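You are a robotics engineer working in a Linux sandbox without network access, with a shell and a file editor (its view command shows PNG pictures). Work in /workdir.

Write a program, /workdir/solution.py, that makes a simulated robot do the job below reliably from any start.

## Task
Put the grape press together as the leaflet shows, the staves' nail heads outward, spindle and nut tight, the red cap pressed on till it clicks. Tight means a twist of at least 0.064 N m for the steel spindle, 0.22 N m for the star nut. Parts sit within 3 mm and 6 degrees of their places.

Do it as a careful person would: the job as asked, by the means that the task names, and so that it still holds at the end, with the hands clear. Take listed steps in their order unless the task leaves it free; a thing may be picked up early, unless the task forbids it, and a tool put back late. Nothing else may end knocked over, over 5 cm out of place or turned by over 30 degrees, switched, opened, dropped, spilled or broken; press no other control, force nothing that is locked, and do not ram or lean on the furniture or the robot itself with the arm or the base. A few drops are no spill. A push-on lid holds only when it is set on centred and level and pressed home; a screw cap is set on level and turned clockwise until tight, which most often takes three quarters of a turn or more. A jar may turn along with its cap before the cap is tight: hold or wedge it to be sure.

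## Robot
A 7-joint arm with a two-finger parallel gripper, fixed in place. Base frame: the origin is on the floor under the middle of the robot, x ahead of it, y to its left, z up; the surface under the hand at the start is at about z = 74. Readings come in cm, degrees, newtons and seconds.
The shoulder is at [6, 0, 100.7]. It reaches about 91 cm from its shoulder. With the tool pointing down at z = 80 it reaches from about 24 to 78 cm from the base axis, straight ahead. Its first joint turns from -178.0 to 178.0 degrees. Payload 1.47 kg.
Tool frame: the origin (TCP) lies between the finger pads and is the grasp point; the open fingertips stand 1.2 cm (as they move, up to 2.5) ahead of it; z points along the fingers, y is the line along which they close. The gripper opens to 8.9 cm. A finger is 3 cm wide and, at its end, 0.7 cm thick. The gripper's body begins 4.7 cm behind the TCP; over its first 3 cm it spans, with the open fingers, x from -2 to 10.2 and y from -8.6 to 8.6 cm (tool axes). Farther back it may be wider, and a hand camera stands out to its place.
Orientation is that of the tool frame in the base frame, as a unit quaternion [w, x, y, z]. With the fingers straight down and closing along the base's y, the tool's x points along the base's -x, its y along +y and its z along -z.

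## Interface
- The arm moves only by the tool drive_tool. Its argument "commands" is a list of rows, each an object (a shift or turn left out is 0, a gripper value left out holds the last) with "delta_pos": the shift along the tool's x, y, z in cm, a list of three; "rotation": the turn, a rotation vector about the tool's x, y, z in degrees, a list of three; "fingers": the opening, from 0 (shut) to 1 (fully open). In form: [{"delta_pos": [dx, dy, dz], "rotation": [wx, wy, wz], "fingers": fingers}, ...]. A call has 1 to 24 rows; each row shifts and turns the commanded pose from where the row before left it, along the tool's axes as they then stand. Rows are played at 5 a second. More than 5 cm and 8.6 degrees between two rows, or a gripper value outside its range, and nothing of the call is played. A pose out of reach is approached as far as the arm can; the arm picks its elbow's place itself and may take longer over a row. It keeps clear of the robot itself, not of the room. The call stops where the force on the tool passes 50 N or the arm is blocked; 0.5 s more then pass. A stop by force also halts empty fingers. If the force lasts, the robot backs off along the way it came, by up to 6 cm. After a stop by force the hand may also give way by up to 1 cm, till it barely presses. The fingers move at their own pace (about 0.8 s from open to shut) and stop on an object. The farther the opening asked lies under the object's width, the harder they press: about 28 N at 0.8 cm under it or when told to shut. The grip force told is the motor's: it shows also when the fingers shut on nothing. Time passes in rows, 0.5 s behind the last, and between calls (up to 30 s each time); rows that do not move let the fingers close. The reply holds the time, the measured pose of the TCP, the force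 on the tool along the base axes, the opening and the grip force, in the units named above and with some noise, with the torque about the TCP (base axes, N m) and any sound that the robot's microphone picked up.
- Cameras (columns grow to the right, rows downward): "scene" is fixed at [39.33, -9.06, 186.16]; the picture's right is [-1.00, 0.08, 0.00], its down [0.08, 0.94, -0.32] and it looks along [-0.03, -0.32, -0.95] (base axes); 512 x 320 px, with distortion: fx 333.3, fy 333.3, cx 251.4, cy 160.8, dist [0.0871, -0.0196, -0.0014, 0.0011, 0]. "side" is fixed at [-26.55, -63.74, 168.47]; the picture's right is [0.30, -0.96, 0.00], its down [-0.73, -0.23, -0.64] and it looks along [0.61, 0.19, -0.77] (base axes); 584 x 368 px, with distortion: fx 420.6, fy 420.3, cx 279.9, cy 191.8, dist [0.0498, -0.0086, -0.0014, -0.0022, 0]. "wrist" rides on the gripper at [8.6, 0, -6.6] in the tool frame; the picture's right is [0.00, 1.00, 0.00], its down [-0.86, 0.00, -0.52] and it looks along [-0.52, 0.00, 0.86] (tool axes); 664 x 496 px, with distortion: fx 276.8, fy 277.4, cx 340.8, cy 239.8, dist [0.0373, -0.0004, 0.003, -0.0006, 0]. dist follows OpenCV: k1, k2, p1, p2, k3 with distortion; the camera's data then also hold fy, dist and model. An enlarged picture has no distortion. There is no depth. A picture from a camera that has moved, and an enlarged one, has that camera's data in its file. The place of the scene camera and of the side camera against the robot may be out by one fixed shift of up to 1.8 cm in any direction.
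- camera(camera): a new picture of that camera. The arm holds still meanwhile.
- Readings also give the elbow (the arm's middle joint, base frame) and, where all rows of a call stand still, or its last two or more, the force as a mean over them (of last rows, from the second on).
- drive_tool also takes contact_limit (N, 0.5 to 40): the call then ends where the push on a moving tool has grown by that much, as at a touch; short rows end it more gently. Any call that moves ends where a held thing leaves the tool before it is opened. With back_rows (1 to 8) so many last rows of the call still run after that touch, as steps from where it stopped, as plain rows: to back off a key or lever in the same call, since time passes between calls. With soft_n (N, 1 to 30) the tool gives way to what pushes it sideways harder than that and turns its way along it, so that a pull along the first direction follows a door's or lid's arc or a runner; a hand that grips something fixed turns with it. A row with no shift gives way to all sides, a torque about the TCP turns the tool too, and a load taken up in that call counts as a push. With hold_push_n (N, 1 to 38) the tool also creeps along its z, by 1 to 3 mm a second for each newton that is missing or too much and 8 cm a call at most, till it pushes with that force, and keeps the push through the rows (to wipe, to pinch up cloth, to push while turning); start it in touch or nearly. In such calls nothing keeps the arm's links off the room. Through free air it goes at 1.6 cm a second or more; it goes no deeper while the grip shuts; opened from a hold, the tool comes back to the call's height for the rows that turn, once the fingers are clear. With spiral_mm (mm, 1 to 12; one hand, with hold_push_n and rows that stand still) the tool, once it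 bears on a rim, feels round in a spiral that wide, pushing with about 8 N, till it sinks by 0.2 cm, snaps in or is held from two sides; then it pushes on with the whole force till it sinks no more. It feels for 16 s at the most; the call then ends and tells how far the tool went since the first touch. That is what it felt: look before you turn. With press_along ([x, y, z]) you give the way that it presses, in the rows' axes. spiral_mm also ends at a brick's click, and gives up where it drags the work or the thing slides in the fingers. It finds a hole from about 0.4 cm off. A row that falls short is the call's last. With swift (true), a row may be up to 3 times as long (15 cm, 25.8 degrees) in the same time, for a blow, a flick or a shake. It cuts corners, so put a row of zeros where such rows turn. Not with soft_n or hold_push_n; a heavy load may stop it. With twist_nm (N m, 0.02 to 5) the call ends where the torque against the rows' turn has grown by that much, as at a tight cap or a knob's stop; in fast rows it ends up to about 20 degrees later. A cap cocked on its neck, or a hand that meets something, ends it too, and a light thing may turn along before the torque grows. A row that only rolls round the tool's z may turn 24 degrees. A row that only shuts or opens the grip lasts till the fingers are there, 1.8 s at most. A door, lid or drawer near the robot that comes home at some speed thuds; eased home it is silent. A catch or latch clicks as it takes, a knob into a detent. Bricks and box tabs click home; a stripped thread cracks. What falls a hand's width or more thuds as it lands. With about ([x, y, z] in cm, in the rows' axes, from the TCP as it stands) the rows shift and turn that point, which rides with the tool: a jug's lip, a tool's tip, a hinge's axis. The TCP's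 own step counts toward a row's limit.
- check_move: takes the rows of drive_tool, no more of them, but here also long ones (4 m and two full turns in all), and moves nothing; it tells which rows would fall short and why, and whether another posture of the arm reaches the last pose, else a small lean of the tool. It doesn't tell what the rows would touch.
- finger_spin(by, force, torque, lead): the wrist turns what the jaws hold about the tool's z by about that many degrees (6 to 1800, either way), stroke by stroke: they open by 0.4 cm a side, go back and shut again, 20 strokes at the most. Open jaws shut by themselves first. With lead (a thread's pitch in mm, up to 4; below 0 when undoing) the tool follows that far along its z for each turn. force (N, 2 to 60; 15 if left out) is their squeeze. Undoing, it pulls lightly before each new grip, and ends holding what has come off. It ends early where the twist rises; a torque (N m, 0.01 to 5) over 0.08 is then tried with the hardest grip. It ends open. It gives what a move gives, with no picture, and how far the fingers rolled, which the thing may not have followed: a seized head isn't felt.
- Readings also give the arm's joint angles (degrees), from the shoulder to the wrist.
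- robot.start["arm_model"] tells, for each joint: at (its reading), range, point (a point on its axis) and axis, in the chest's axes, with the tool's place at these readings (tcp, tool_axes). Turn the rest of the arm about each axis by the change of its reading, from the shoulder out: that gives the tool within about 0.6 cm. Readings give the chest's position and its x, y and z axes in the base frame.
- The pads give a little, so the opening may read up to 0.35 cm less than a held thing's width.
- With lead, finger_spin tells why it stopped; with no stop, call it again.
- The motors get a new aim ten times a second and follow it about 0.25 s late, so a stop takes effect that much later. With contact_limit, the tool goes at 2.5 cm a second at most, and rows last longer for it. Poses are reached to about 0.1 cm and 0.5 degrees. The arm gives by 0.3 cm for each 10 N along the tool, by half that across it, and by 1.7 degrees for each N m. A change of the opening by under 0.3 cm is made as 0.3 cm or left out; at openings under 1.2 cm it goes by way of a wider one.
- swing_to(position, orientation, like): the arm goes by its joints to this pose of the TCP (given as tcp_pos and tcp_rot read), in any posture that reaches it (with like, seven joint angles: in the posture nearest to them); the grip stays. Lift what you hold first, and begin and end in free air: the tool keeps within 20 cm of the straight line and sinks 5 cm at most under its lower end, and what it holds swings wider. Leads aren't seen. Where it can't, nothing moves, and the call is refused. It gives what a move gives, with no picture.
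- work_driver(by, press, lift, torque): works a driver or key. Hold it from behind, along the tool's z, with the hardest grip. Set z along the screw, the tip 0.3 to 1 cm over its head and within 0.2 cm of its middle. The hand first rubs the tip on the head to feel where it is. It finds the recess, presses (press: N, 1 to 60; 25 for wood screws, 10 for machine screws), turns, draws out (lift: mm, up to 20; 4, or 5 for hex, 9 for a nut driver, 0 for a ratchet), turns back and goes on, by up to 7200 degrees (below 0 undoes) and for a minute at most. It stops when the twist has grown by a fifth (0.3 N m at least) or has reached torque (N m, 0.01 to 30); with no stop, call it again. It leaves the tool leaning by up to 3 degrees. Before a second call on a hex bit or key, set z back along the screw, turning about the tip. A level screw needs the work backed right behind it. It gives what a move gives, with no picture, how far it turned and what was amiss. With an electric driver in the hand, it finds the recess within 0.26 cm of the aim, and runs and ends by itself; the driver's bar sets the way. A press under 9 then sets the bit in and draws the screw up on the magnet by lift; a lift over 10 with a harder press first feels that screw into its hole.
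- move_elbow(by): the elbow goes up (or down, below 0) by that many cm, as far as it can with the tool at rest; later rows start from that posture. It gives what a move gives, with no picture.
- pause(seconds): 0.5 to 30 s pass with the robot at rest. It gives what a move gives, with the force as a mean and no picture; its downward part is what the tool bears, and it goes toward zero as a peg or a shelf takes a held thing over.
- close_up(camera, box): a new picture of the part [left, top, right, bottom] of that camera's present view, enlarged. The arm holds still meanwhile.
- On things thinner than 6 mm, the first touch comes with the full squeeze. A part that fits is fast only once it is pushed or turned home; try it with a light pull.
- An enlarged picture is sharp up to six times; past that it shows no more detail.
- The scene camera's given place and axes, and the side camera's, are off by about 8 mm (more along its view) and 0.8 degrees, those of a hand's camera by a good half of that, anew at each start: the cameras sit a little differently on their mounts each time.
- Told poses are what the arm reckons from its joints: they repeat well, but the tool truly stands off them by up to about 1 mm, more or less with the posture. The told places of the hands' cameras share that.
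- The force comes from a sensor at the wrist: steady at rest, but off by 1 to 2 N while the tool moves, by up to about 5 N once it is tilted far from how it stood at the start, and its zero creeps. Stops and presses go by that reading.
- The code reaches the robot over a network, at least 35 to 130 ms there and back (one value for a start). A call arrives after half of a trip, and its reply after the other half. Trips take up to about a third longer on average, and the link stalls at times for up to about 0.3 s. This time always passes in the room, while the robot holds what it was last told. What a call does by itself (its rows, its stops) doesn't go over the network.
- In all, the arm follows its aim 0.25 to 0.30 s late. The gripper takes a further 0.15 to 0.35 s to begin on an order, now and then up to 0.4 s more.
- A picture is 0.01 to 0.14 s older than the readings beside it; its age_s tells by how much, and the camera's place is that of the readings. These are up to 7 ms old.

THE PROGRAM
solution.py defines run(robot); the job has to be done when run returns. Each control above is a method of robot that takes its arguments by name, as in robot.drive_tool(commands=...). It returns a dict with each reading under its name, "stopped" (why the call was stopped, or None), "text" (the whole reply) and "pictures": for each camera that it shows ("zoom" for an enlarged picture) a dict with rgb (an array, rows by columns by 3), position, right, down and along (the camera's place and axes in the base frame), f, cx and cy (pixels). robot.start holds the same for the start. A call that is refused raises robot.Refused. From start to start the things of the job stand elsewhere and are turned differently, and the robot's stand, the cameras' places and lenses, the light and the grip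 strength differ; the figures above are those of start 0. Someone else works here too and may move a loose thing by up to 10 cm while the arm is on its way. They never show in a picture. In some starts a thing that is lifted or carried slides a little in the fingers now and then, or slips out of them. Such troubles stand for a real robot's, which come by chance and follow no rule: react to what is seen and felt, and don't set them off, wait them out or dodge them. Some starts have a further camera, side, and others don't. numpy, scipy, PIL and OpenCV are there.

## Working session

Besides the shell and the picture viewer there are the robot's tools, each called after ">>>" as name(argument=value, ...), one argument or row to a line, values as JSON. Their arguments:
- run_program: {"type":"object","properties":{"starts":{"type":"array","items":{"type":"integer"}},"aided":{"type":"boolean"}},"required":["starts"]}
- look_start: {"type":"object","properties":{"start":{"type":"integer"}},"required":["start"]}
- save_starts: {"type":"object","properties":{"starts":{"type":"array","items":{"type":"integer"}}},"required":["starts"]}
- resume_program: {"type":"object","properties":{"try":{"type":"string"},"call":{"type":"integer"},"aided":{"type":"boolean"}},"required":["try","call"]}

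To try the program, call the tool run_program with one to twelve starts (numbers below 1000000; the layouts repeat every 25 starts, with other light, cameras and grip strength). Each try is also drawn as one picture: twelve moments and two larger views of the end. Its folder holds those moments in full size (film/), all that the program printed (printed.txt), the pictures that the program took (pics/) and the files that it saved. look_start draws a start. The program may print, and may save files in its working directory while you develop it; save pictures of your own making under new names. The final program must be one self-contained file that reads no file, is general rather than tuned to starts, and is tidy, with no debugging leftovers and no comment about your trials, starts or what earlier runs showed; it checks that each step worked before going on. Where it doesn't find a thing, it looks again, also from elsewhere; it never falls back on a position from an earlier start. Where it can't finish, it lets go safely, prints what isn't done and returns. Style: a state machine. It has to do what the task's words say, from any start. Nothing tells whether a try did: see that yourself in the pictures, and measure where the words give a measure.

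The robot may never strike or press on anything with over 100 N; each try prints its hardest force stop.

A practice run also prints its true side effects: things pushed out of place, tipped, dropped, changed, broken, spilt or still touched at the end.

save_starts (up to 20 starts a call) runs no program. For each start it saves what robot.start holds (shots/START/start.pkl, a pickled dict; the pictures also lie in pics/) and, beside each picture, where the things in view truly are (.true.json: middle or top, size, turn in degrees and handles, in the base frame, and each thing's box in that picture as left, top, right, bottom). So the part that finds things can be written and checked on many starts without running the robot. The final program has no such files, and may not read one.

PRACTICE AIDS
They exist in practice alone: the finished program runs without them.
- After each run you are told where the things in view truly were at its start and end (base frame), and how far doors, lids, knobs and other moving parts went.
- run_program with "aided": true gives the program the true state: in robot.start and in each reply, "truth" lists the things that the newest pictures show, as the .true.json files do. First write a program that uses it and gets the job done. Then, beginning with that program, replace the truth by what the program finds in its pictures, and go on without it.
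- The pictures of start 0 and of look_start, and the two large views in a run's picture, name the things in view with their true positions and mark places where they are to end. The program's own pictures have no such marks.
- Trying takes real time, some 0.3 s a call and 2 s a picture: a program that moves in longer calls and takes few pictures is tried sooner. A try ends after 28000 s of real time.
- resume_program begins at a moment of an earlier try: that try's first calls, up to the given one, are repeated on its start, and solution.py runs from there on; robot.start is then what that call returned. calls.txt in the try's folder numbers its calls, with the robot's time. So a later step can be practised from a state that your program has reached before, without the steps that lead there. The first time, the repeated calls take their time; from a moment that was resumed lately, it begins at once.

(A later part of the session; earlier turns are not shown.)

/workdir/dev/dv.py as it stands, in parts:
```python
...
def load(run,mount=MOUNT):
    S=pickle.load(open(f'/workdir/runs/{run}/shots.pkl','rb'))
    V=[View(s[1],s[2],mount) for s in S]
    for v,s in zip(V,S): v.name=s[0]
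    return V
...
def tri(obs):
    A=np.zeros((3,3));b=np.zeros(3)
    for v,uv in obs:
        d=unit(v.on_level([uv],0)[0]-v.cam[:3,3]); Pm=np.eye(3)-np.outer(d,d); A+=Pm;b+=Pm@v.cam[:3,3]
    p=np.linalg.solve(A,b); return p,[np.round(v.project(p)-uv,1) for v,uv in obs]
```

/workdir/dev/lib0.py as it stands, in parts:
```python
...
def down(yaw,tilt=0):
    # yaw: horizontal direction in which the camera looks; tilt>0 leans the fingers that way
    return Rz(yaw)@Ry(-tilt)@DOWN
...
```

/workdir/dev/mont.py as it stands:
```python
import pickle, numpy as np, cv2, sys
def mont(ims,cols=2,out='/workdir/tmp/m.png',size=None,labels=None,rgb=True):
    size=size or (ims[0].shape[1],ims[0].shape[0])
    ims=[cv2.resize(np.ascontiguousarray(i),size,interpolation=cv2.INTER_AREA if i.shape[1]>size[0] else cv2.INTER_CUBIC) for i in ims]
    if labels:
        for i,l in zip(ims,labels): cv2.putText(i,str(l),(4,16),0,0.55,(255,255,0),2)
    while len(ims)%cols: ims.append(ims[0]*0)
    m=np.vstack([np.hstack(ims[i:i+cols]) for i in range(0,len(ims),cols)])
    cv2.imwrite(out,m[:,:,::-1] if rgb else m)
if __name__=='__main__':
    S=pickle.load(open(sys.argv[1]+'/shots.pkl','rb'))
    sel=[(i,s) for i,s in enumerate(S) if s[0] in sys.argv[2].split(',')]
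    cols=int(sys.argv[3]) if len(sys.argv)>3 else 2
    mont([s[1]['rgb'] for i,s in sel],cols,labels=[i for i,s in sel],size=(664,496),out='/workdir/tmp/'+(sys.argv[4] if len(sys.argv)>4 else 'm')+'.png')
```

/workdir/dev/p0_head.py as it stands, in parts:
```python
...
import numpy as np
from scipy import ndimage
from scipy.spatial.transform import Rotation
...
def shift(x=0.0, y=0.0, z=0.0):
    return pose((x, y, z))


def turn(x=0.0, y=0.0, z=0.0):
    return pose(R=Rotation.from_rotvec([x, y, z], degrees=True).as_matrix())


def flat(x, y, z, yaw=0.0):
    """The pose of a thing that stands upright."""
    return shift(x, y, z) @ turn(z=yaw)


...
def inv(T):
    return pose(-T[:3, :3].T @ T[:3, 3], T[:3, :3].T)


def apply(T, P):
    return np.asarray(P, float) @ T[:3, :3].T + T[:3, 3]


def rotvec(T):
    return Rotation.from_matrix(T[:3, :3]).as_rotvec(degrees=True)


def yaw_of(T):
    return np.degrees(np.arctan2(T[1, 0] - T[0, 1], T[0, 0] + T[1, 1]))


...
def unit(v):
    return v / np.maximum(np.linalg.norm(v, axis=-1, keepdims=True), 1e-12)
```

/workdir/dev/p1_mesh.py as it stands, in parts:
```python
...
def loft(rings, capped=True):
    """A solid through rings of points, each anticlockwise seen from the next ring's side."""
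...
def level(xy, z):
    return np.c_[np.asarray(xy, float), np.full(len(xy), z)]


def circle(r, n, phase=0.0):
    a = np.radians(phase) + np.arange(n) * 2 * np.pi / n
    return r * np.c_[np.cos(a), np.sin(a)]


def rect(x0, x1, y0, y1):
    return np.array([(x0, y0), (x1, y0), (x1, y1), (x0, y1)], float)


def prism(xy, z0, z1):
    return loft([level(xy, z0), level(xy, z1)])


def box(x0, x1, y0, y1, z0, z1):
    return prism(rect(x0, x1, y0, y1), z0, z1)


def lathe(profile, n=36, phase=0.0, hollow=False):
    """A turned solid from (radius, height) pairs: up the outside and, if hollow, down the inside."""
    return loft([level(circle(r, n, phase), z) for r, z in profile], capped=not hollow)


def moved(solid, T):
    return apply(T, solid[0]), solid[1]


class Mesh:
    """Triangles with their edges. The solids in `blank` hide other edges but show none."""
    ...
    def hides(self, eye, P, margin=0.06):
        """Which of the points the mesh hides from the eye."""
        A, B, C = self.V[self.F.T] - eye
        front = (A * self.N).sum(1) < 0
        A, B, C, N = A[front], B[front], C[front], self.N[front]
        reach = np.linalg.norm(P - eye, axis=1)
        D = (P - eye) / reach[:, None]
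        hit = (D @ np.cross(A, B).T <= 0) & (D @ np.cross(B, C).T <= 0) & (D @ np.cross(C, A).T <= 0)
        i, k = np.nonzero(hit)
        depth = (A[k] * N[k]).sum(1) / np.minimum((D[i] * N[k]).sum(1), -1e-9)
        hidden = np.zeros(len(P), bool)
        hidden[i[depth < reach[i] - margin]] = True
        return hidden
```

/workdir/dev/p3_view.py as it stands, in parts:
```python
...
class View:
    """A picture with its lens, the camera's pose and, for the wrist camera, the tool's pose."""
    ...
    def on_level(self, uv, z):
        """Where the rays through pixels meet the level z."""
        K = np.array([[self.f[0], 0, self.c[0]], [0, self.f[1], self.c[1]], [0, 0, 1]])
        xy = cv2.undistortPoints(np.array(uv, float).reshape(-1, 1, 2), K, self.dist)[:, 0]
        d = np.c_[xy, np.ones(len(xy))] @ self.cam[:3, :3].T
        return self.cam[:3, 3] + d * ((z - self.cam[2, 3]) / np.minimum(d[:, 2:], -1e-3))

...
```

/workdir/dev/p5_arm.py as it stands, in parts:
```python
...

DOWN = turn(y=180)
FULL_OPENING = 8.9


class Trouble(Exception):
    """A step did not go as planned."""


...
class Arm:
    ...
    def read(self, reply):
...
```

View /workdir/tmp/m.png

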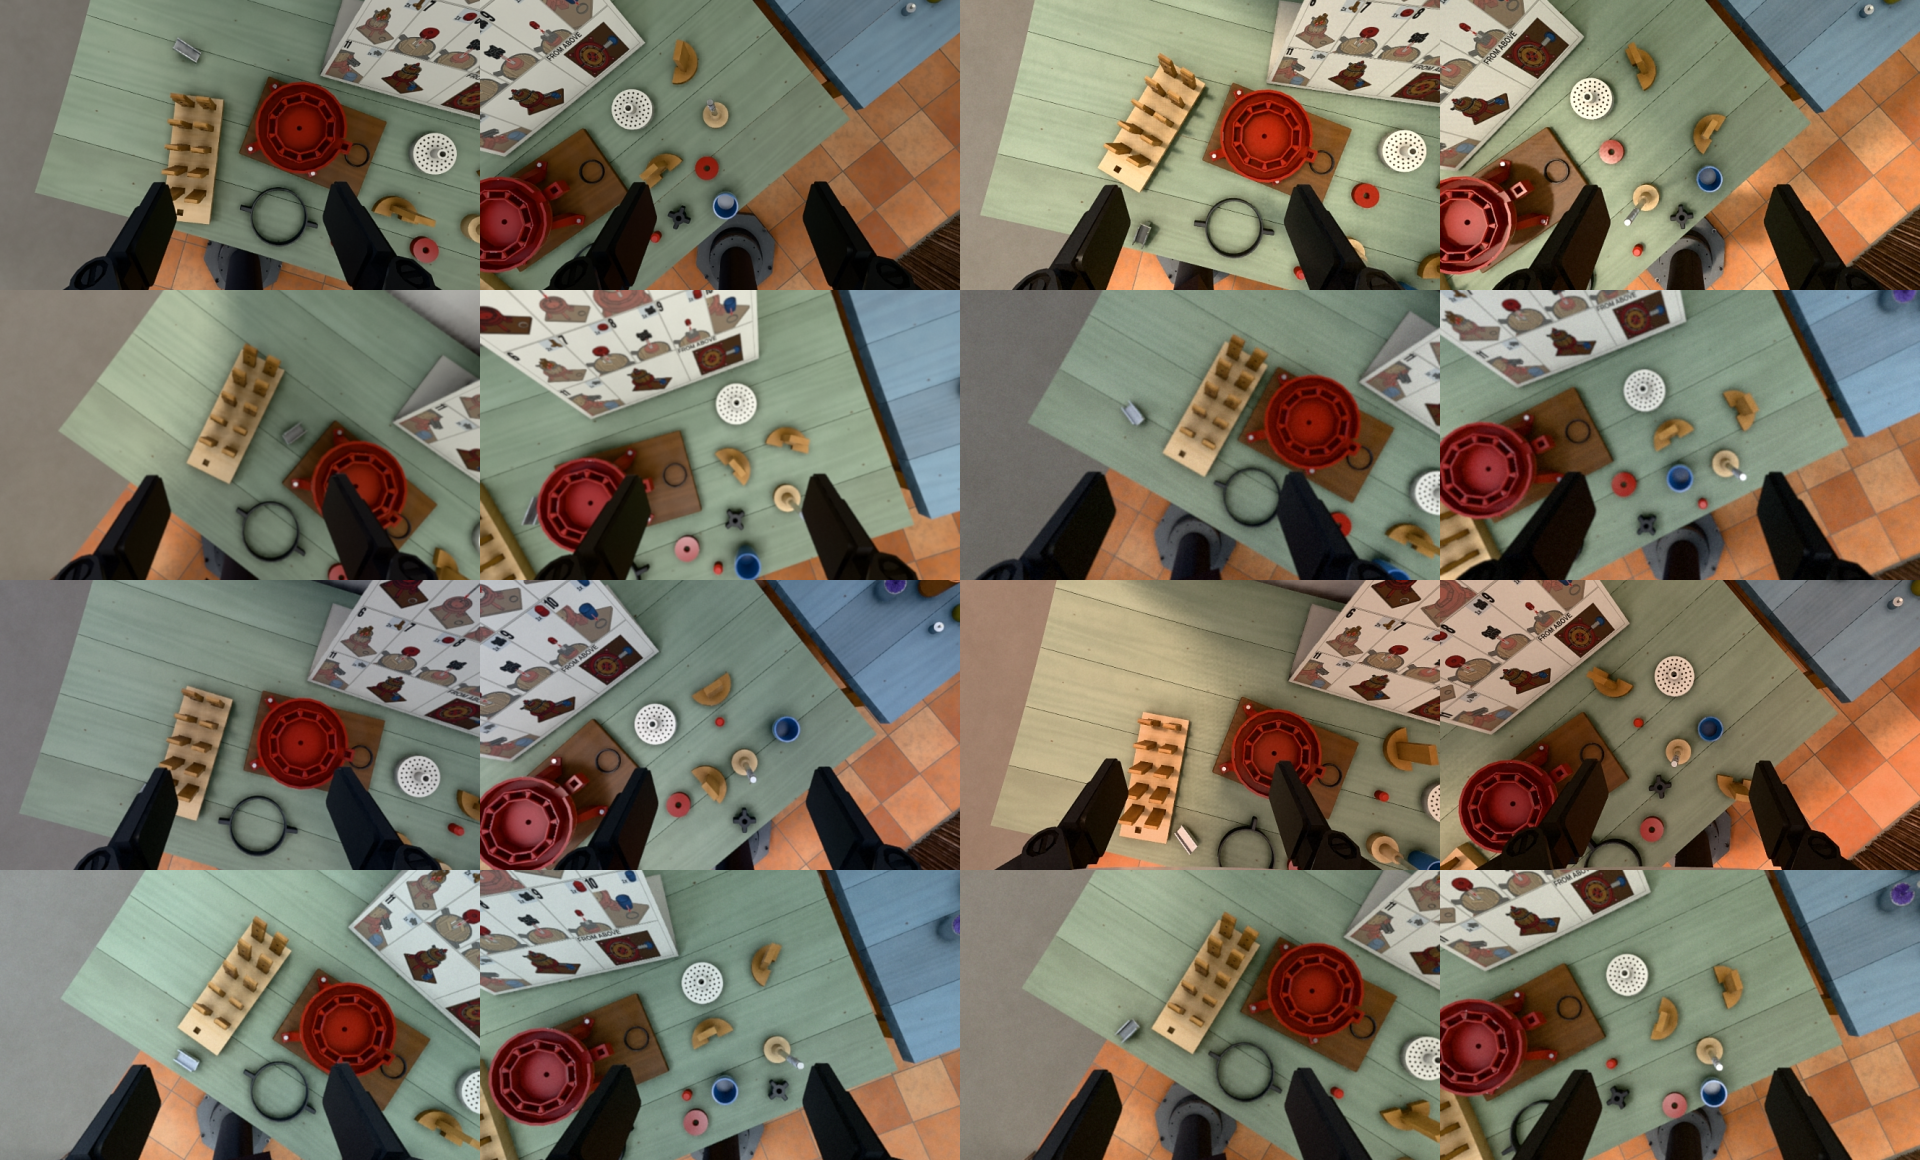

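```bash
cd /workdir/dev; cat > t5.py <<'E'
from dv import *
# leaflet geometry from start 4 / 3 / 7 overviews
ims=[]
for s in (3,7,9):
    V=load(f'020_start{s}'); S=pickle.load(open(f'../shots/{s}/start.pkl','rb'))
    ims+=[V[0].rgb,S['pictures']['scene']['rgb'], S['pictures'].get('side',S['pictures']['wrist'])['rgb']]
mont(ims,3,size=(600,420))
E
python3 t5.py
```

```text
(no output)
```

View /workdir/tmp/m.png

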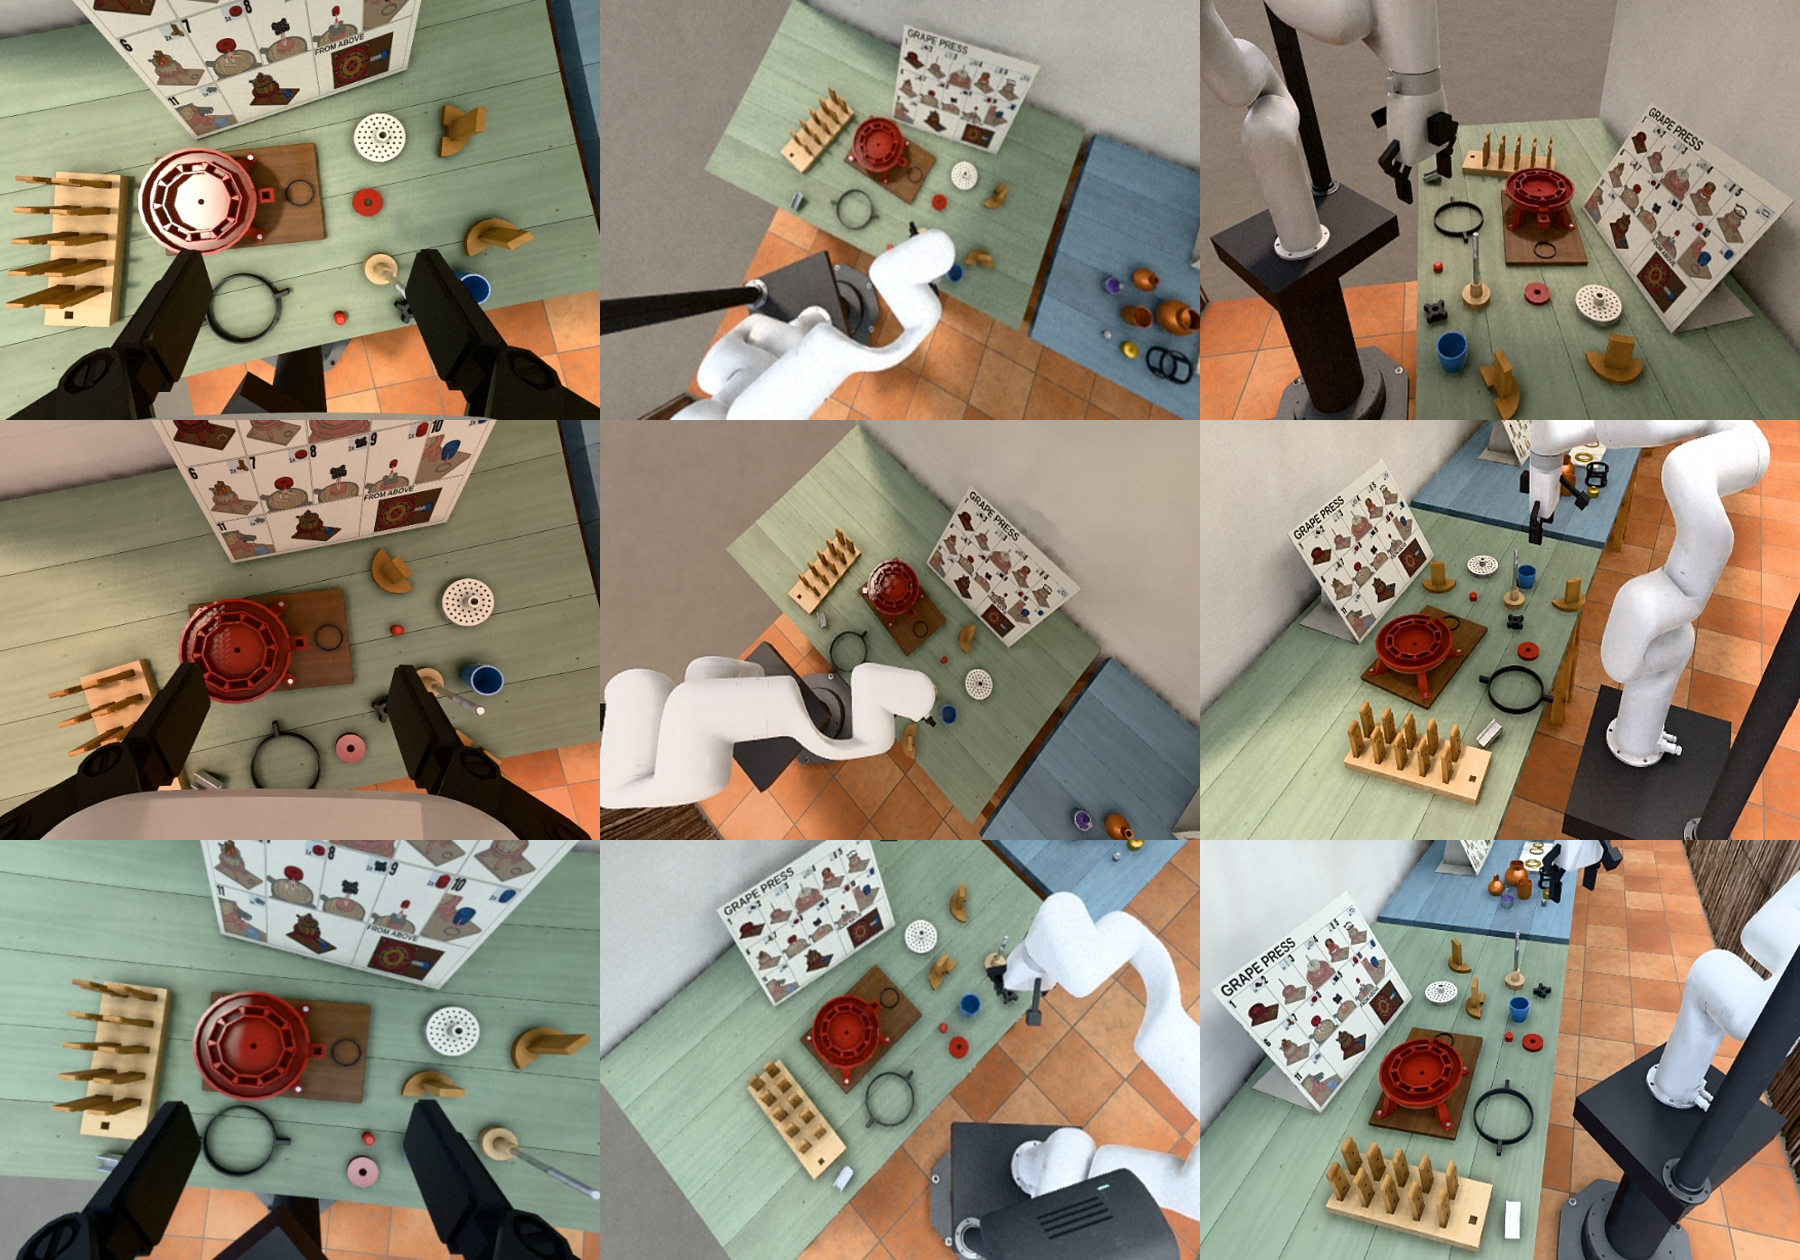

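```bash
cd /workdir/dev; cat > t5.py <<'E'
from dv import *
for s,w,sc,sd in ((7,[(232,142),(472,110)],[(328,140),(416,228),(371,66),(482,168)],[(159,222),(235,137),(89,135),(186,40)]),(3,[(194,137),(408,71)],[(291,121),(407,153),(301,24),(441,66)],[(380,228),(473,333),(452,101),(597,212)]),(9,[(224,95),(441,149)],[(170,165),(294,89),(115,73),(278,-10)],[(118,272),(213,174),(3,124),(160,51)])):
    V=load(f'020_start{s}'); S=pickle.load(open(f'../shots/{s}/start.pkl','rb'))
    f=lambda v,p: (p[0]*v.w/600,p[1]*v.h/420)
    a=View(S['pictures']['scene']); b=View(S['pictures']['side'])
    F=V[0].on_level([f(V[0],p) for p in w],74.1); print(F, np.linalg.norm(F[1]-F[0]))
    T=flat(*F.mean(0)[:2],74,np.degrees(np.arctan2(*(F[1]-F[0])[1::-1])))
    print(np.array([apply(inv(T),tri([(a,f(a,p)),(b,f(b,q))])[0]) for p,q in zip(sc,sd)]).round(1))
E
python3 t5.py; python3 - <<'E'
import pickle;p=pickle.load(open('/workdir/tmp/par.pkl','rb'))[0];print({k:round(float(v),2) for k,v in p.items()})
E
```

```text
[[ 78.799  -3.031  74.1  ]
 [ 73.907 -48.662  74.1  ]] 45.891917442742866
[[-22.4  -0.3   2.6]
 [ 20.9   3.8   0.9]
 [-24.3  15.8  23. ]
 [ 17.5  15.9  28.5]]
[[55.93  56.734 74.1  ]
 [88.658 29.234 74.1  ]] 42.74801725798888
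[[-22.3  -1.   -6.8]
 [ 23.1  -3.4   4.7]
 [-22.9  12.5  26. ]
 [ 20.7  14.1  24.7]]
[[43.976 72.903 74.1  ]
 [69.318 38.688 74.1  ]] 42.57731898674296
[[-19.9   5.   -2.4]
 [ 25.5   5.7 -10.3]
 [-20.1  15.5  30.6]
 [ 25.7  14.9  23.9]]
{'bx0': -9.91, 'bx1': 19.72, 'by': 9.75, 'bz': 1.0, 'ro': 9.19, 'ri': 8.67, 'rz': 8.18, 'rz0': 6.34, 'fz': 6.82, 'hole': 0.44, 'a0': 4.78, 'a1': 5.05, 'a2': 6.32, 'a3': 6.74, 'tz': 8.59, 'sx1': 11.74, 'sy': 1.3, 'sz0': 4.08, 'sz': 6.05, 'sc': 10.48, 'sh': 0.65, 'co': 2.75, 'ci': 2.41, 'cz': 1.67, 'cx': 15.96, 'w0': 5.38, 'w1': 6.66, 'wy0': 0.24, 'wy1': 0.65, 'wz': 8.44, 'br': 0.5, 'bo': 10.98, 'boz': 2.11, 'pr': 2.79, 'ph': 1.01, 'pc': 0.78, 'pi': 0.67, 'gr': 4.7, 'gh': 1.61, 'hr': 1.11, 'hh': 3.4, 'hi': 0.65, 'oo': 6.7, 'oi': 6.4, 'oh': 1.36, 'lx': 9.34, 'ly': 0.48, 'lz0': 0.12, 'lz': 1.27, 'kr': 1.09, 'kh': 1.39, 'kt': 0.7, 'kz': 1.8, 'u0': 2.3, 'u1': 2.69, 'uz1': 2.43, 'u2': 2.8, 'uz': 4.42, 'u3': 2.47, 'nr': 1.4, 'nh': 2.02, 'ni': 0.64, 'nx': 2.65, 'ny': 0.52, 'nz0': 0.2, 'nz': 1.81, 'tr': 3.01, 'th': 1.64, 'tb': 1.21, 'tbh': 4.53, 'sr': 0.6, 'st': 16.0, 'dy': 0.2, 'dr': 5.06, 'dnx': 1.25, 'dny': 1.26, 'dh': 1.13, 'ex': 1.97, 'ey0': 1.6, 'ey1': 2.99, 'ez': 7.96}
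```

```bash
cd /workdir/dev; sed -i 's/^from scipy import ndimage$/from scipy import ndimage\nfrom scipy.spatial import ConvexHull/' p0_head.py
cat >> p1_mesh.py <<'E'
    def centre(self):
        """The middle of the volume."""
        A, B, C = self.V[self.F.T]
        volume = (np.cross(A, B) * C).sum(1)
        return volume @ (A + B + C) / 4 / volume.sum()

    def dots(self, gap=0.4):
        """Points spread over the surface."""
        P = [self.V]
        for a, b, c in self.V[self.F]:
            a, b, c = min((a, b, c), (b, c, a), (c, a, b), key=lambda t: -np.linalg.norm(t[1] - t[2]))
            u, v = np.meshgrid(*(np.linspace(0, 1, int(np.linalg.norm(e) / gap) + 2) for e in (b - a, c - a)))
            P.append(a + u[u + v <= 1, None] * (b - a) + v[u + v <= 1, None] * (c - a))
        P = np.vstack(P)
        P = P[np.argsort(-P[:, 2], kind="stable")]
        return P[np.unique(np.round(P / (0.75 * gap)), axis=0, return_index=True)[1]]


E
python3 - <<'E'
s=open('/workdir/dev/p1_mesh.py').read()
s=s.replace("        return hidden\n\n\n    def centre","        return hidden\n\n    def centre")
open('/workdir/dev/p1_mesh.py','w').write(s)
E
cat > p2_parts.py <<'E'
# ---------------------------------------------------------------- the things of the job

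def tip(width):
    """How far the fingertips stand ahead of the TCP at an opening."""
    return np.sqrt(5.5 ** 2 - (width / 2 - 0.9) ** 2) - 2.99


def hand_boxes(width):
    """The hand and wrist as boxes (x0, x1, y0, y1, z0, z1) in the tool frame."""
    w, t = width / 2, tip(width)
    finger = [(1.5, 0.7, t - 0.8, t), (1.5, 1.45, t - 7, t - 0.75), (1.2, 2.4, -7, t - 4.4),
              (1.0, 3.5, -7.5, t - 5.2), (0.9, min(5.3, 8.7 - w), -10, t - 5.8)]
    return np.array([(-x, x, *sorted((s * w, s * (w + u))), z0, z1) for x, u, z0, z1 in finger for s in (-1, 1)] + [
        (-2.1, 3.3, -5.2, 5.2, -16, -4.6), (-2.8, 3.3, -5.2, 5.2, -16, -7), (-5.5, -2, -1.7, 1.7, -11.7, -7.8),
        (7.3, 10.9, -1.4, 1.4, -9.5, -5.8), (3, 9, -1.8, 1.8, -16, -9.7), (-5, 5, -5, 5, -36, -14)])


def pinch(point, closing, width, depths, tilts=range(-180, 180, 10), cost=0.0):
    """Grips that close along a level axis of a thing, as (tool pose in its frame, width, cost).

    The point lies on the pads, one of the depths behind the fingertips. At tilt 0 the
    fingers point down the thing's z; the first depth is the best.
    """
    grips = []
    for side in (0, 180):
        for tilt in tilts:
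            for k, depth in enumerate(depths):
                for aside in (0, -0.9, 0.9):
                    G = (flat(*point, closing - 90 + side) @ turn(y=tilt) @ DOWN
                         @ shift(aside, 0, depth - tip(width)))
                    grips.append((G, width, cost + abs(tilt) / 40 + 0.5 * k + abs(aside)))
    return grips


class Kind:
    """A sort of thing: its coloured solids, the turns that leave it the same and the grips that hold it."""

    def __init__(self, name, skins, grips=(), fold=1, flips=None, blank=(), upright=False):
        self.name, self.grips = name, list(grips)
        self.skins = [(colour, Mesh(solids)) for colour, solids in skins]
        self.mesh = Mesh([solid for _, solids in skins for solid in solids], blank)
        self.dots, self.centre = self.mesh.dots(), self.mesh.centre()
        self.bounds = np.c_[self.mesh.V.min(0), self.mesh.V.max(0)].ravel()
        self.radius = np.linalg.norm(self.mesh.V - self.centre, axis=1).max()
        self.round = fold == 0
        self.same = [turn(z=a) for a in np.arange(0, 360, 360 / (fold or 18))]
        if flips is not None:
            self.same += [S @ shift(z=flips) @ turn(x=180) for S in self.same]
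        self.rests = [self.resting(np.array([0, 0, -1.0]))] if upright else self.find_rests()

    def resting(self, down):
        """The pose on the level z = 0, its middle over the origin, with that direction down."""
        axis = np.cross(down, (0, 0, -1))
        angle = np.degrees(np.arccos(np.clip(-down[2], -1, 1)))
        T = turn(*(unit(axis) * angle)) if np.linalg.norm(axis) > 1e-6 else turn(x=angle)
        return shift(*-apply(T, self.centre)[:2], -apply(T, self.mesh.V)[:, 2].min()) @ T

    def find_rests(self):
        """The different ways in which it can lie on a level, upright first."""
        planes = ConvexHull(self.mesh.V).equations
        normals, heights = planes[:, :3], -(planes[:, :3] @ self.centre + planes[:, 3])
        feet = self.centre + normals * heights[:, None]
        steady = (feet @ normals.T + planes[:, 3]).max(1) < 1e-5
        downs = []
        for n in normals[steady][np.argsort(normals[steady, 2])]:
            if all(max(n @ S[:3, :3] @ d for S in self.same) < 0.97 for d in downs):
                downs.append(n)
        return [self.resting(n) for n in downs]

    def offset(self, T, goal):
        """How far a pose is from a goal, in cm and degrees, and the like goal that is nearest."""
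        if self.round:
            likes = [goal @ S @ turn(z=yaw_of(inv(goal @ S) @ T)) for S in self.same[::18]]
        else:
            likes = [goal @ S for S in self.same]
        angles = [np.linalg.norm(rotvec(inv(G) @ T)) for G in likes]
        G = likes[int(np.argmin(angles))]
        return np.linalg.norm(apply(T, self.centre) - apply(G, self.centre)), min(angles), G


def around(solid, count, phase=0.0):
    return [moved(solid, turn(z=phase + 360 * k / count)) for k in range(count)]


def tube(outer, inner, z0, z1, n=36, phase=0.0):
    return lathe([(outer, z0), (outer, z1), (inner, z1), (inner, z0)], n, phase, hollow=True)


def stave_solid(foot=0.0):
    sections = [(foot, 1.39, -0.55), (7.2, 1.39, -0.55), (7.22, 1.39, -0.25), (8.5, 1.39, -0.25), (8.8, 1.21, 0.0)]
    return loft([level(rect(-x, x, y, 0.55), z) for z, x, y in sections])


def pan_kind():
    def ten_sided(profile):
        return lathe([(a / np.cos(np.pi / 10), z) for a, z in profile], 10, hollow=True)

    def wedge(inset, z):
        return level([(5.4, inset - 0.244), (6.565, inset - 0.623), (6.565, 0.623 - inset), (5.4, 0.244 - inset)], z)

    lug, hole = rect(8.5, 11.75, -1.3, 1.3), rect(9.85, 11.15, -0.65, 0.65)
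    red = [tube(9.19, 8.665, 6.3, 8.18, 24, 7.5), tube(8.6, 0.53, 6.4, 7.0, 24, 7.5),
           ten_sided([(5.19, 6.9), (5.19, 8.44), (5.04, 8.6), (4.77, 8.6), (4.77, 6.9)]),
           ten_sided([(6.74, 6.9), (6.74, 8.6), (6.52, 8.6), (6.37, 8.44), (6.37, 6.9)]),
           loft([level(lug, 4.1), level(lug, 6.05), level(hole, 6.05), level(hole, 4.1)], capped=False),
           *around(loft([wedge(0, 6.9), wedge(0, 8.44), wedge(0.15, 8.6)]), 10)]
    brown = [box(-9.93, 19.74, -9.76, 9.76, 0, 1.0), moved(tube(2.75, 2.41, 0.95, 1.68, 32), shift(15.97)),
             *around(moved(lathe([(0.5, 1.5), (0.5, 2.1)], 12), shift(10.97)), 4, 45)]
    legs = around(loft([level(rect(9, 10.4, -0.9, 0.9), 1.2), level(rect(6.5, 8.5, -0.9, 0.9), 6.4)]), 4, 45)
    rim = [grip for a in (-97.5, -82.5, -67.5, 67.5, 82.5, 97.5)
           for grip in pinch((*circle(8.85, 1, a)[0], 7.7), a, 0.52, [0.35], (0,), abs(abs(a) - 78) / 20)]
    return Kind("pan", [("brown", brown), ("red", red)], rim, blank=legs, upright=True)


def board_kind():
    arc = np.radians(np.linspace(1.7, 178.3, 19))
    outline = np.vstack([5.07 * np.c_[np.cos(arc), np.sin(arc)], [(-1.25, 0.15), (-1.25, 1.26), (1.25, 1.26), (1.25, 0.15)]])
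    solids = [prism(outline, 0, 1.13), box(-1.98, 1.98, 1.6, 3.0, 1.11, 7.98)]
    grips = pinch((0, 2.3, 7.2), 0, 3.96, [0.8]) + pinch((0, 2.3, 7.2), 90, 1.4, [0.8], cost=0.6)
    return Kind("pressing board", [("wood", solids)], grips + pinch((0, 2.3, 5.5), 0, 3.96, [0.6], cost=2))


def spout_kind():
    peg = loft([level(rect(-r, r, -r, r), z) for r, z in ((0.42, -1.75), (0.6, -1.55), (0.6, 0.05))])
    solids = [box(-1, 4.6, -1.25, 1.25, 0, 0.29), peg, *around(box(-2.8, 2.8, 1.01, 1.25, 0.28, 1.46), 2)]
    solids[2:] = [moved(wall, shift(1.8)) for wall in solids[2:]]
    grips = pinch((2.0, 0, 0.75), 90, 2.5, [0.7, 0.35]) + pinch((1.8, 0, 0.5), 0, 5.6, [0.6], cost=1.5)
    return Kind("spout", [("grey", solids)], grips)


SLOTS = [flat(x, y, 0.8) for y in (-10, -5, 0, 5, 10) for x in (-2.5, 2.5)]
PAN = pan_kind()
RACK = Kind("rack", [("wood", [box(-5.5, 5.5, -17, 12, 0, 2.05)])], upright=True)
FULL_RACK = Kind("rack", [("wood", [box(-5.5, 5.5, -17, 12, 0, 2.05)] + [moved(stave_solid(1.2), S) for S in SLOTS])],
                 upright=True)
STAND = Kind("stand", [("wood", [lathe([(3.0, 0), (3.0, 1.63)]), lathe([(1.2, 1.6), (1.2, 4.53)], 24)])],
             fold=0, upright=True)
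LEAFLET = Kind("leaflet", [("paper", [moved(box(-22, 22, 0, 0.5, 0.3, 30.5), turn(x=-30))])], upright=True)
SPINDLE = Kind("spindle", [("grey", [lathe([(0.42, 0), (0.5, 0.1), (0.5, 1.0), (0.6, 1.02), (0.6, 15.05), (0.48, 15.2)], 20)])],
               pinch((0, 0, 12.2), 0, 1.2, [1.5], (0,)) + pinch((0, 0, 13.6), 0, 1.2, [1.0], cost=1.0), fold=0)
GRID = Kind("drain grid", [("white", [lathe([(4.7, 0), (4.7, 1.6)], 48), tube(1.1, 0.65, 1.55, 3.4, 24)])],
            pinch((0, 0, 2.8), 0, 2.2, [0.7, 0.35]), fold=0)
STAVE = Kind("stave", [("wood", [stave_solid()])],
             pinch((0, 0.15, 8.0), 90, 0.8, [0.65]) + pinch((0, 0.05, 7.7), 0, 2.78, [0.7, 0.35], cost=1.0))
HOOP = Kind("hoop", [("black", [tube(6.7, 6.4, 0, 1.38, 48), *around(box(6.5, 9.36, -0.49, 0.49, 0.1, 1.28), 2)])],
            pinch((8.4, 0, 0.7), 90, 1.0, [0.45, 0.2], range(-40, 41, 10)), fold=2, flips=1.38)
BOARD = board_kind()
PLATE = Kind("thrust plate", [("red", [lathe([(2.79, 0), (2.79, 1.0), (0.78, 1.0), (0.66, 0.88), (0.66, 0)], 40, hollow=True)])],
             pinch((0, 0, 0.6), 0, 5.55, [0.42, 0.15], range(-50, 51, 10)), fold=0, flips=1.0)
NUT = Kind("star nut", [("black", [tube(1.4, 0.65, 0, 2.02, 32), *around(box(1, 2.68, -0.52, 0.52, 0.2, 1.81), 4)])],
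           pinch((0, 0, 1.2), 0, 5.4, [0.65, 0.3], range(-50, 51, 10)), fold=4, flips=2.02)
CAP = Kind("cap", [("red", [lathe([(1.09, 0), (1.09, 1.39), (0.7, 1.8)], 32)])],
           pinch((0, 0, 0.85), 0, 2.18, [0.55, 0.25]), fold=0)
CUP = Kind("cup", [("blue", [lathe([(2.3, 0), (2.69, 2.43), (2.8, 4.42), (2.47, 4.42), (2.0, 0.3)], hollow=True),
                             lathe([(2.1, 0.02), (2.1, 0.3)], 12)])],
           pinch((0, 0, 3.4), 0, 5.55, [0.9, 0.4]), fold=0)
SPOUT = spout_kind()


E
python3 - <<'E'
import re
s=open('/workdir/dev/p5_arm.py').read().replace("DOWN = turn(y=180)\n","")
open('/workdir/dev/p5_arm.py','w').write(s)
s=open('/workdir/dev/p0_head.py').read().rstrip()+"\n\n\nDOWN = turn(y=180)\n\n\n"
open('/workdir/dev/p0_head.py','w').write(s)
E
cat > t5.py <<'E'
import time;t=time.time()
from dv import *
print(time.time()-t)
for k in (PAN,RACK,STAND,LEAFLET,SPINDLE,GRID,STAVE,HOOP,BOARD,PLATE,NUT,CAP,CUP,SPOUT):
    print(k.name,len(k.dots),len(k.grips),k.centre.round(2),[(tuple((-T[2,:3]).round(2).tolist()),round(float(apply(T,k.centre)[2]),2)) for T in k.rests])
import json; print(json.load(open('../shots/4/pics/000_scene.true.json'))['things'][0] if os.path.exists('../shots/4/pics/000_scene.true.json') else os.listdir('../shots/4/pics'))
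E
python3 t5.py
```

```text
0.8899021148681641
pan 18983 36 [3.3  0.   2.66] [((-0.0, -0.0, -1.0), 2.66)]
rack 6248 0 [-0.   -2.5   1.03] [((-0.0, -0.0, -1.0), 1.03)]
stand 1074 0 [-0.   -0.    1.32] [((-0.0, -0.0, -1.0), 1.32)]
leaflet 17691 0 [ 0.    7.92 13.21] [((-0.0, -0.0, -1.0), 13.2)]
spindle 514 222 [-0.   -0.    7.74] [((-0.0, -0.0, -1.0), 7.74), ((-0.89, -0.45, -0.0), 0.59), ((-0.0, -0.0, 1.0), 7.46)]
drain grid 1822 432 [0.   0.   0.87] [((-0.0, -0.0, -1.0), 0.87), ((0.32, 0.95, -0.0), 4.69), ((0.35, 0.27, 0.89), 2.75), ((-0.0, -0.0, 1.0), 2.53)]
stave 541 648 [-0.    0.02  4.19] [((-0.0, -0.0, -1.0), 4.19), ((-0.0, -1.0, -0.0), 0.57), ((1.0, -0.0, -0.0), 1.39), ((-1.0, -0.0, -0.0), 1.39), ((-0.0, 1.0, -0.0), 0.53), ((-0.0, -0.0, 1.0), 4.61)]
hoop 1596 108 [-0.    0.    0.69] [((-0.0, -0.0, -1.0), 0.69), ((-1.0, -0.0, -0.0), 9.36), ((-0.2, 0.98, -0.0), 6.69), ((0.44, -0.9, -0.0), 6.69), ((-0.66, 0.75, 0.0), 6.69)]
pressing board 1488 648 [0.   2.32 2.49] [((-0.0, -0.0, -1.0), 2.49), ((-0.0, -0.98, 0.21), 1.84), ((-0.0, 0.96, 0.29), 2.23), ((-0.0, -0.0, 1.0), 5.49)]
thrust plate 716 132 [ 0.  -0.   0.5] [((-0.0, -0.0, -1.0), 0.5), ((-0.65, -0.76, -0.0), 2.78)]
star nut 824 132 [0.   0.   1.01] [((-0.0, -0.0, -1.0), 1.01), ((0.71, 0.71, -0.0), 2.26), ((-1.0, -0.0, -0.0), 2.68)]
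cap 218 432 [ 0.   -0.    0.84] [((-0.0, -0.0, -1.0), 0.84), ((0.77, -0.63, -0.0), 1.08), ((0.21, -0.69, 0.69), 1.16), ((-0.0, -0.0, 1.0), 0.96)]
cup 1560 432 [ 0.   -0.    2.07] [((-0.0, -0.0, -1.0), 2.07), ((0.42, -0.89, -0.16), 2.59), ((-0.0, -0.0, 1.0), 2.35)]
spout 567 648 [ 1.34 -0.    0.13] [((0.39, -0.0, -0.92), 1.38), ((-0.74, -0.0, -0.67), 2.56), ((-0.0, -0.92, -0.39), 1.2), ((-0.0, 0.92, -0.39), 1.2), ((-0.97, -0.0, -0.25), 2.29), ((-0.0, -1.0, -0.0), 1.25), ((1.0, -0.0, -0.0), 3.26), ((-0.0, 1.0, -0.0), 1.25), ((-1.0, -0.0, 0.0), 2.34), ((-0.0, -0.0, 1.0), 1.33)]
{'name': 'press pan', 'centre': [57.5, 6.4, 78.3], 'size': [29.8, 19.6, 8.6], 'yaw': -94.0, 'tilt': 0, 'foot_top_z': [74.0, 82.6], 'box': [210, 105, 296, 166]}
```

```bash
cd /workdir/dev; python3 - <<'E'
s=open('p2_parts.py').read()
s=s.replace("blank=(), upright=False):","blank=(), ways=1):")
s=s.replace("self.rests = [self.resting(np.array([0, 0, -1.0]))] if upright else self.find_rests()","self.rests = [self.resting(np.array([0, 0, -1.0]))] if ways == 1 else self.find_rests()[:ways]")
s=s.replace("        return [self.resting(n) for n in downs]","        rests = [self.resting(n) for n in downs]\n        return rests[:1] + sorted(rests[1:], key=lambda T: apply(T, self.centre)[2])")
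s=s.replace("upright first.","upright first and then the lowest.")
s=s.replace(", upright=True)",")").replace(",\n                 upright=True)",")").replace(",\n             fold=0)",", fold=0)")
s=s.replace("3.96, [0.6], cost=2))","3.96, [0.6], cost=2), ways=3)").replace('[("grey", solids)], grips)','[("grey", solids)], grips, ways=6)')
s=s.replace("[1.0], cost=1.0), fold=0)","[1.0], cost=1.0), fold=0, ways=2)").replace("2.2, [0.7, 0.35]), fold=0)","2.2, [0.7, 0.35]), fold=0, ways=3)").replace("[0.7, 0.35], cost=1.0))","[0.7, 0.35], cost=1.0), ways=5)")
s=s.replace("fold=4, flips=2.02)","fold=4, flips=2.02, ways=2)").replace("[0.55, 0.25]), fold=0)","[0.55, 0.25]), fold=0, ways=3)").replace("[0.9, 0.4]), fold=0)","[0.9, 0.4]), fold=0, ways=3)")
open('p2_parts.py','w').write(s)
E
cat >> dv.py <<'E'
import json
def truth(s):
    th=json.load(open(f'/workdir/shots/{s}/pics/000_scene.true.json'))['things']; o={}
    for t in th: o.setdefault(t['name'],[]).append(flat(*t['centre'][:2],74,t['yaw']))
    return o
E
cat > t5.py <<'E'
from dv import *
import matplotlib; matplotlib.use('Agg'); import matplotlib.pyplot as plt
fig,ax=plt.subplots(3,4,figsize=(18,13))
for s in range(12):
    V=load(f'020_start{s}'); a=ax.flat[s]
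    px=np.vstack([cv2.GaussianBlur(v.rgb.astype(np.float32),(0,0),1.0)[20:300].reshape(-1,3) for v in V[:3]])+6
    c=np.vstack([v.rgb[20:300].reshape(-1,3) for v in V[:3]])
    L=np.log(px); g=L[:,1]-(L[:,0]+L[:,2])/2; t=np.median(L[g>np.percentile(g,60)],0); print(s,np.exp(t).round(),V[0].rgb.shape,V[0].f)
    L=L-t; u=L[:,0]-L[:,1]; v=L[:,2]-L[:,1]; i=np.random.permutation(len(u))[:60000]
    a.scatter(u[i],v[i],c=c[i]/255,s=3); a.set_xlim(-1,2); a.set_ylim(-1.2,1); a.grid()
plt.tight_layout(); plt.savefig('../tmp/m.png',dpi=90)
E
python3 t5.py
```

```text
Traceback (most recent call last):
  File "/workdir/dev/t5.py", line 2, in <module>
    import matplotlib; matplotlib.use('Agg'); import matplotlib.pyplot as plt
    ^^^^^^^^^^^^^^^^^
ModuleNotFoundError: No module named 'matplotlib'
```

```bash
cd /workdir/dev; cat > t5.py <<'E'
from dv import *
ims=[]
for s in range(12):
    V=load(f'020_start{s}')
    px=np.vstack([cv2.GaussianBlur(v.rgb.astype(np.float32),(0,0),1.0)[20:300].reshape(-1,3) for v in V[:3]])+8
    c=np.vstack([v.rgb[20:300].reshape(-1,3) for v in V[:3]])
    L=np.log(px); g=L[:,1]-(L[:,0]+L[:,2])/2; t=np.median(L[g>np.percentile(g,60)],0); print(s,np.exp(t).round(),V[0].rgb.shape,V[0].f)
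    L=L-t; u=L[:,0]-L[:,1]; v=L[:,2]-L[:,1]
    im=np.full((440,600,3),200,np.uint8)
    im[::100]=120; im[:,::100]=120
    x=((u+1)*200).astype(int).clip(0,599); y=((1-v)*200).astype(int).clip(0,439)
    i=np.random.permutation(len(u)); im[y[i],x[i]]=c[i]; ims.append(im)
mont(ims[:9],3)
E
python3 t5.py
```

```text
0 [142. 164. 140.] (496, 664, 3) [276.8 277.4]
1 [115. 125. 106.] (496, 664, 3) [276.8 277.4]
2 [119. 134. 113.] (496, 664, 3) [276.8 277.4]
3 [137. 149. 121.] (496, 664, 3) [276.8 277.4]
4 [125. 142. 122.] (496, 664, 3) [276.8 277.4]
5 [134. 152. 132.] (496, 664, 3) [276.8 277.4]
6 [116. 131. 120.] (496, 664, 3) [276.8 277.4]
7 [129. 125.  98.] (496, 664, 3) [276.8 277.4]
8 [121. 132. 109.] (496, 664, 3) [276.8 277.4]
9 [130. 153. 137.] (496, 664, 3) [276.8 277.4]
10 [126. 141. 118.] (496, 664, 3) [276.8 277.4]
11 [119. 129. 110.] (496, 664, 3) [276.8 277.4]
```

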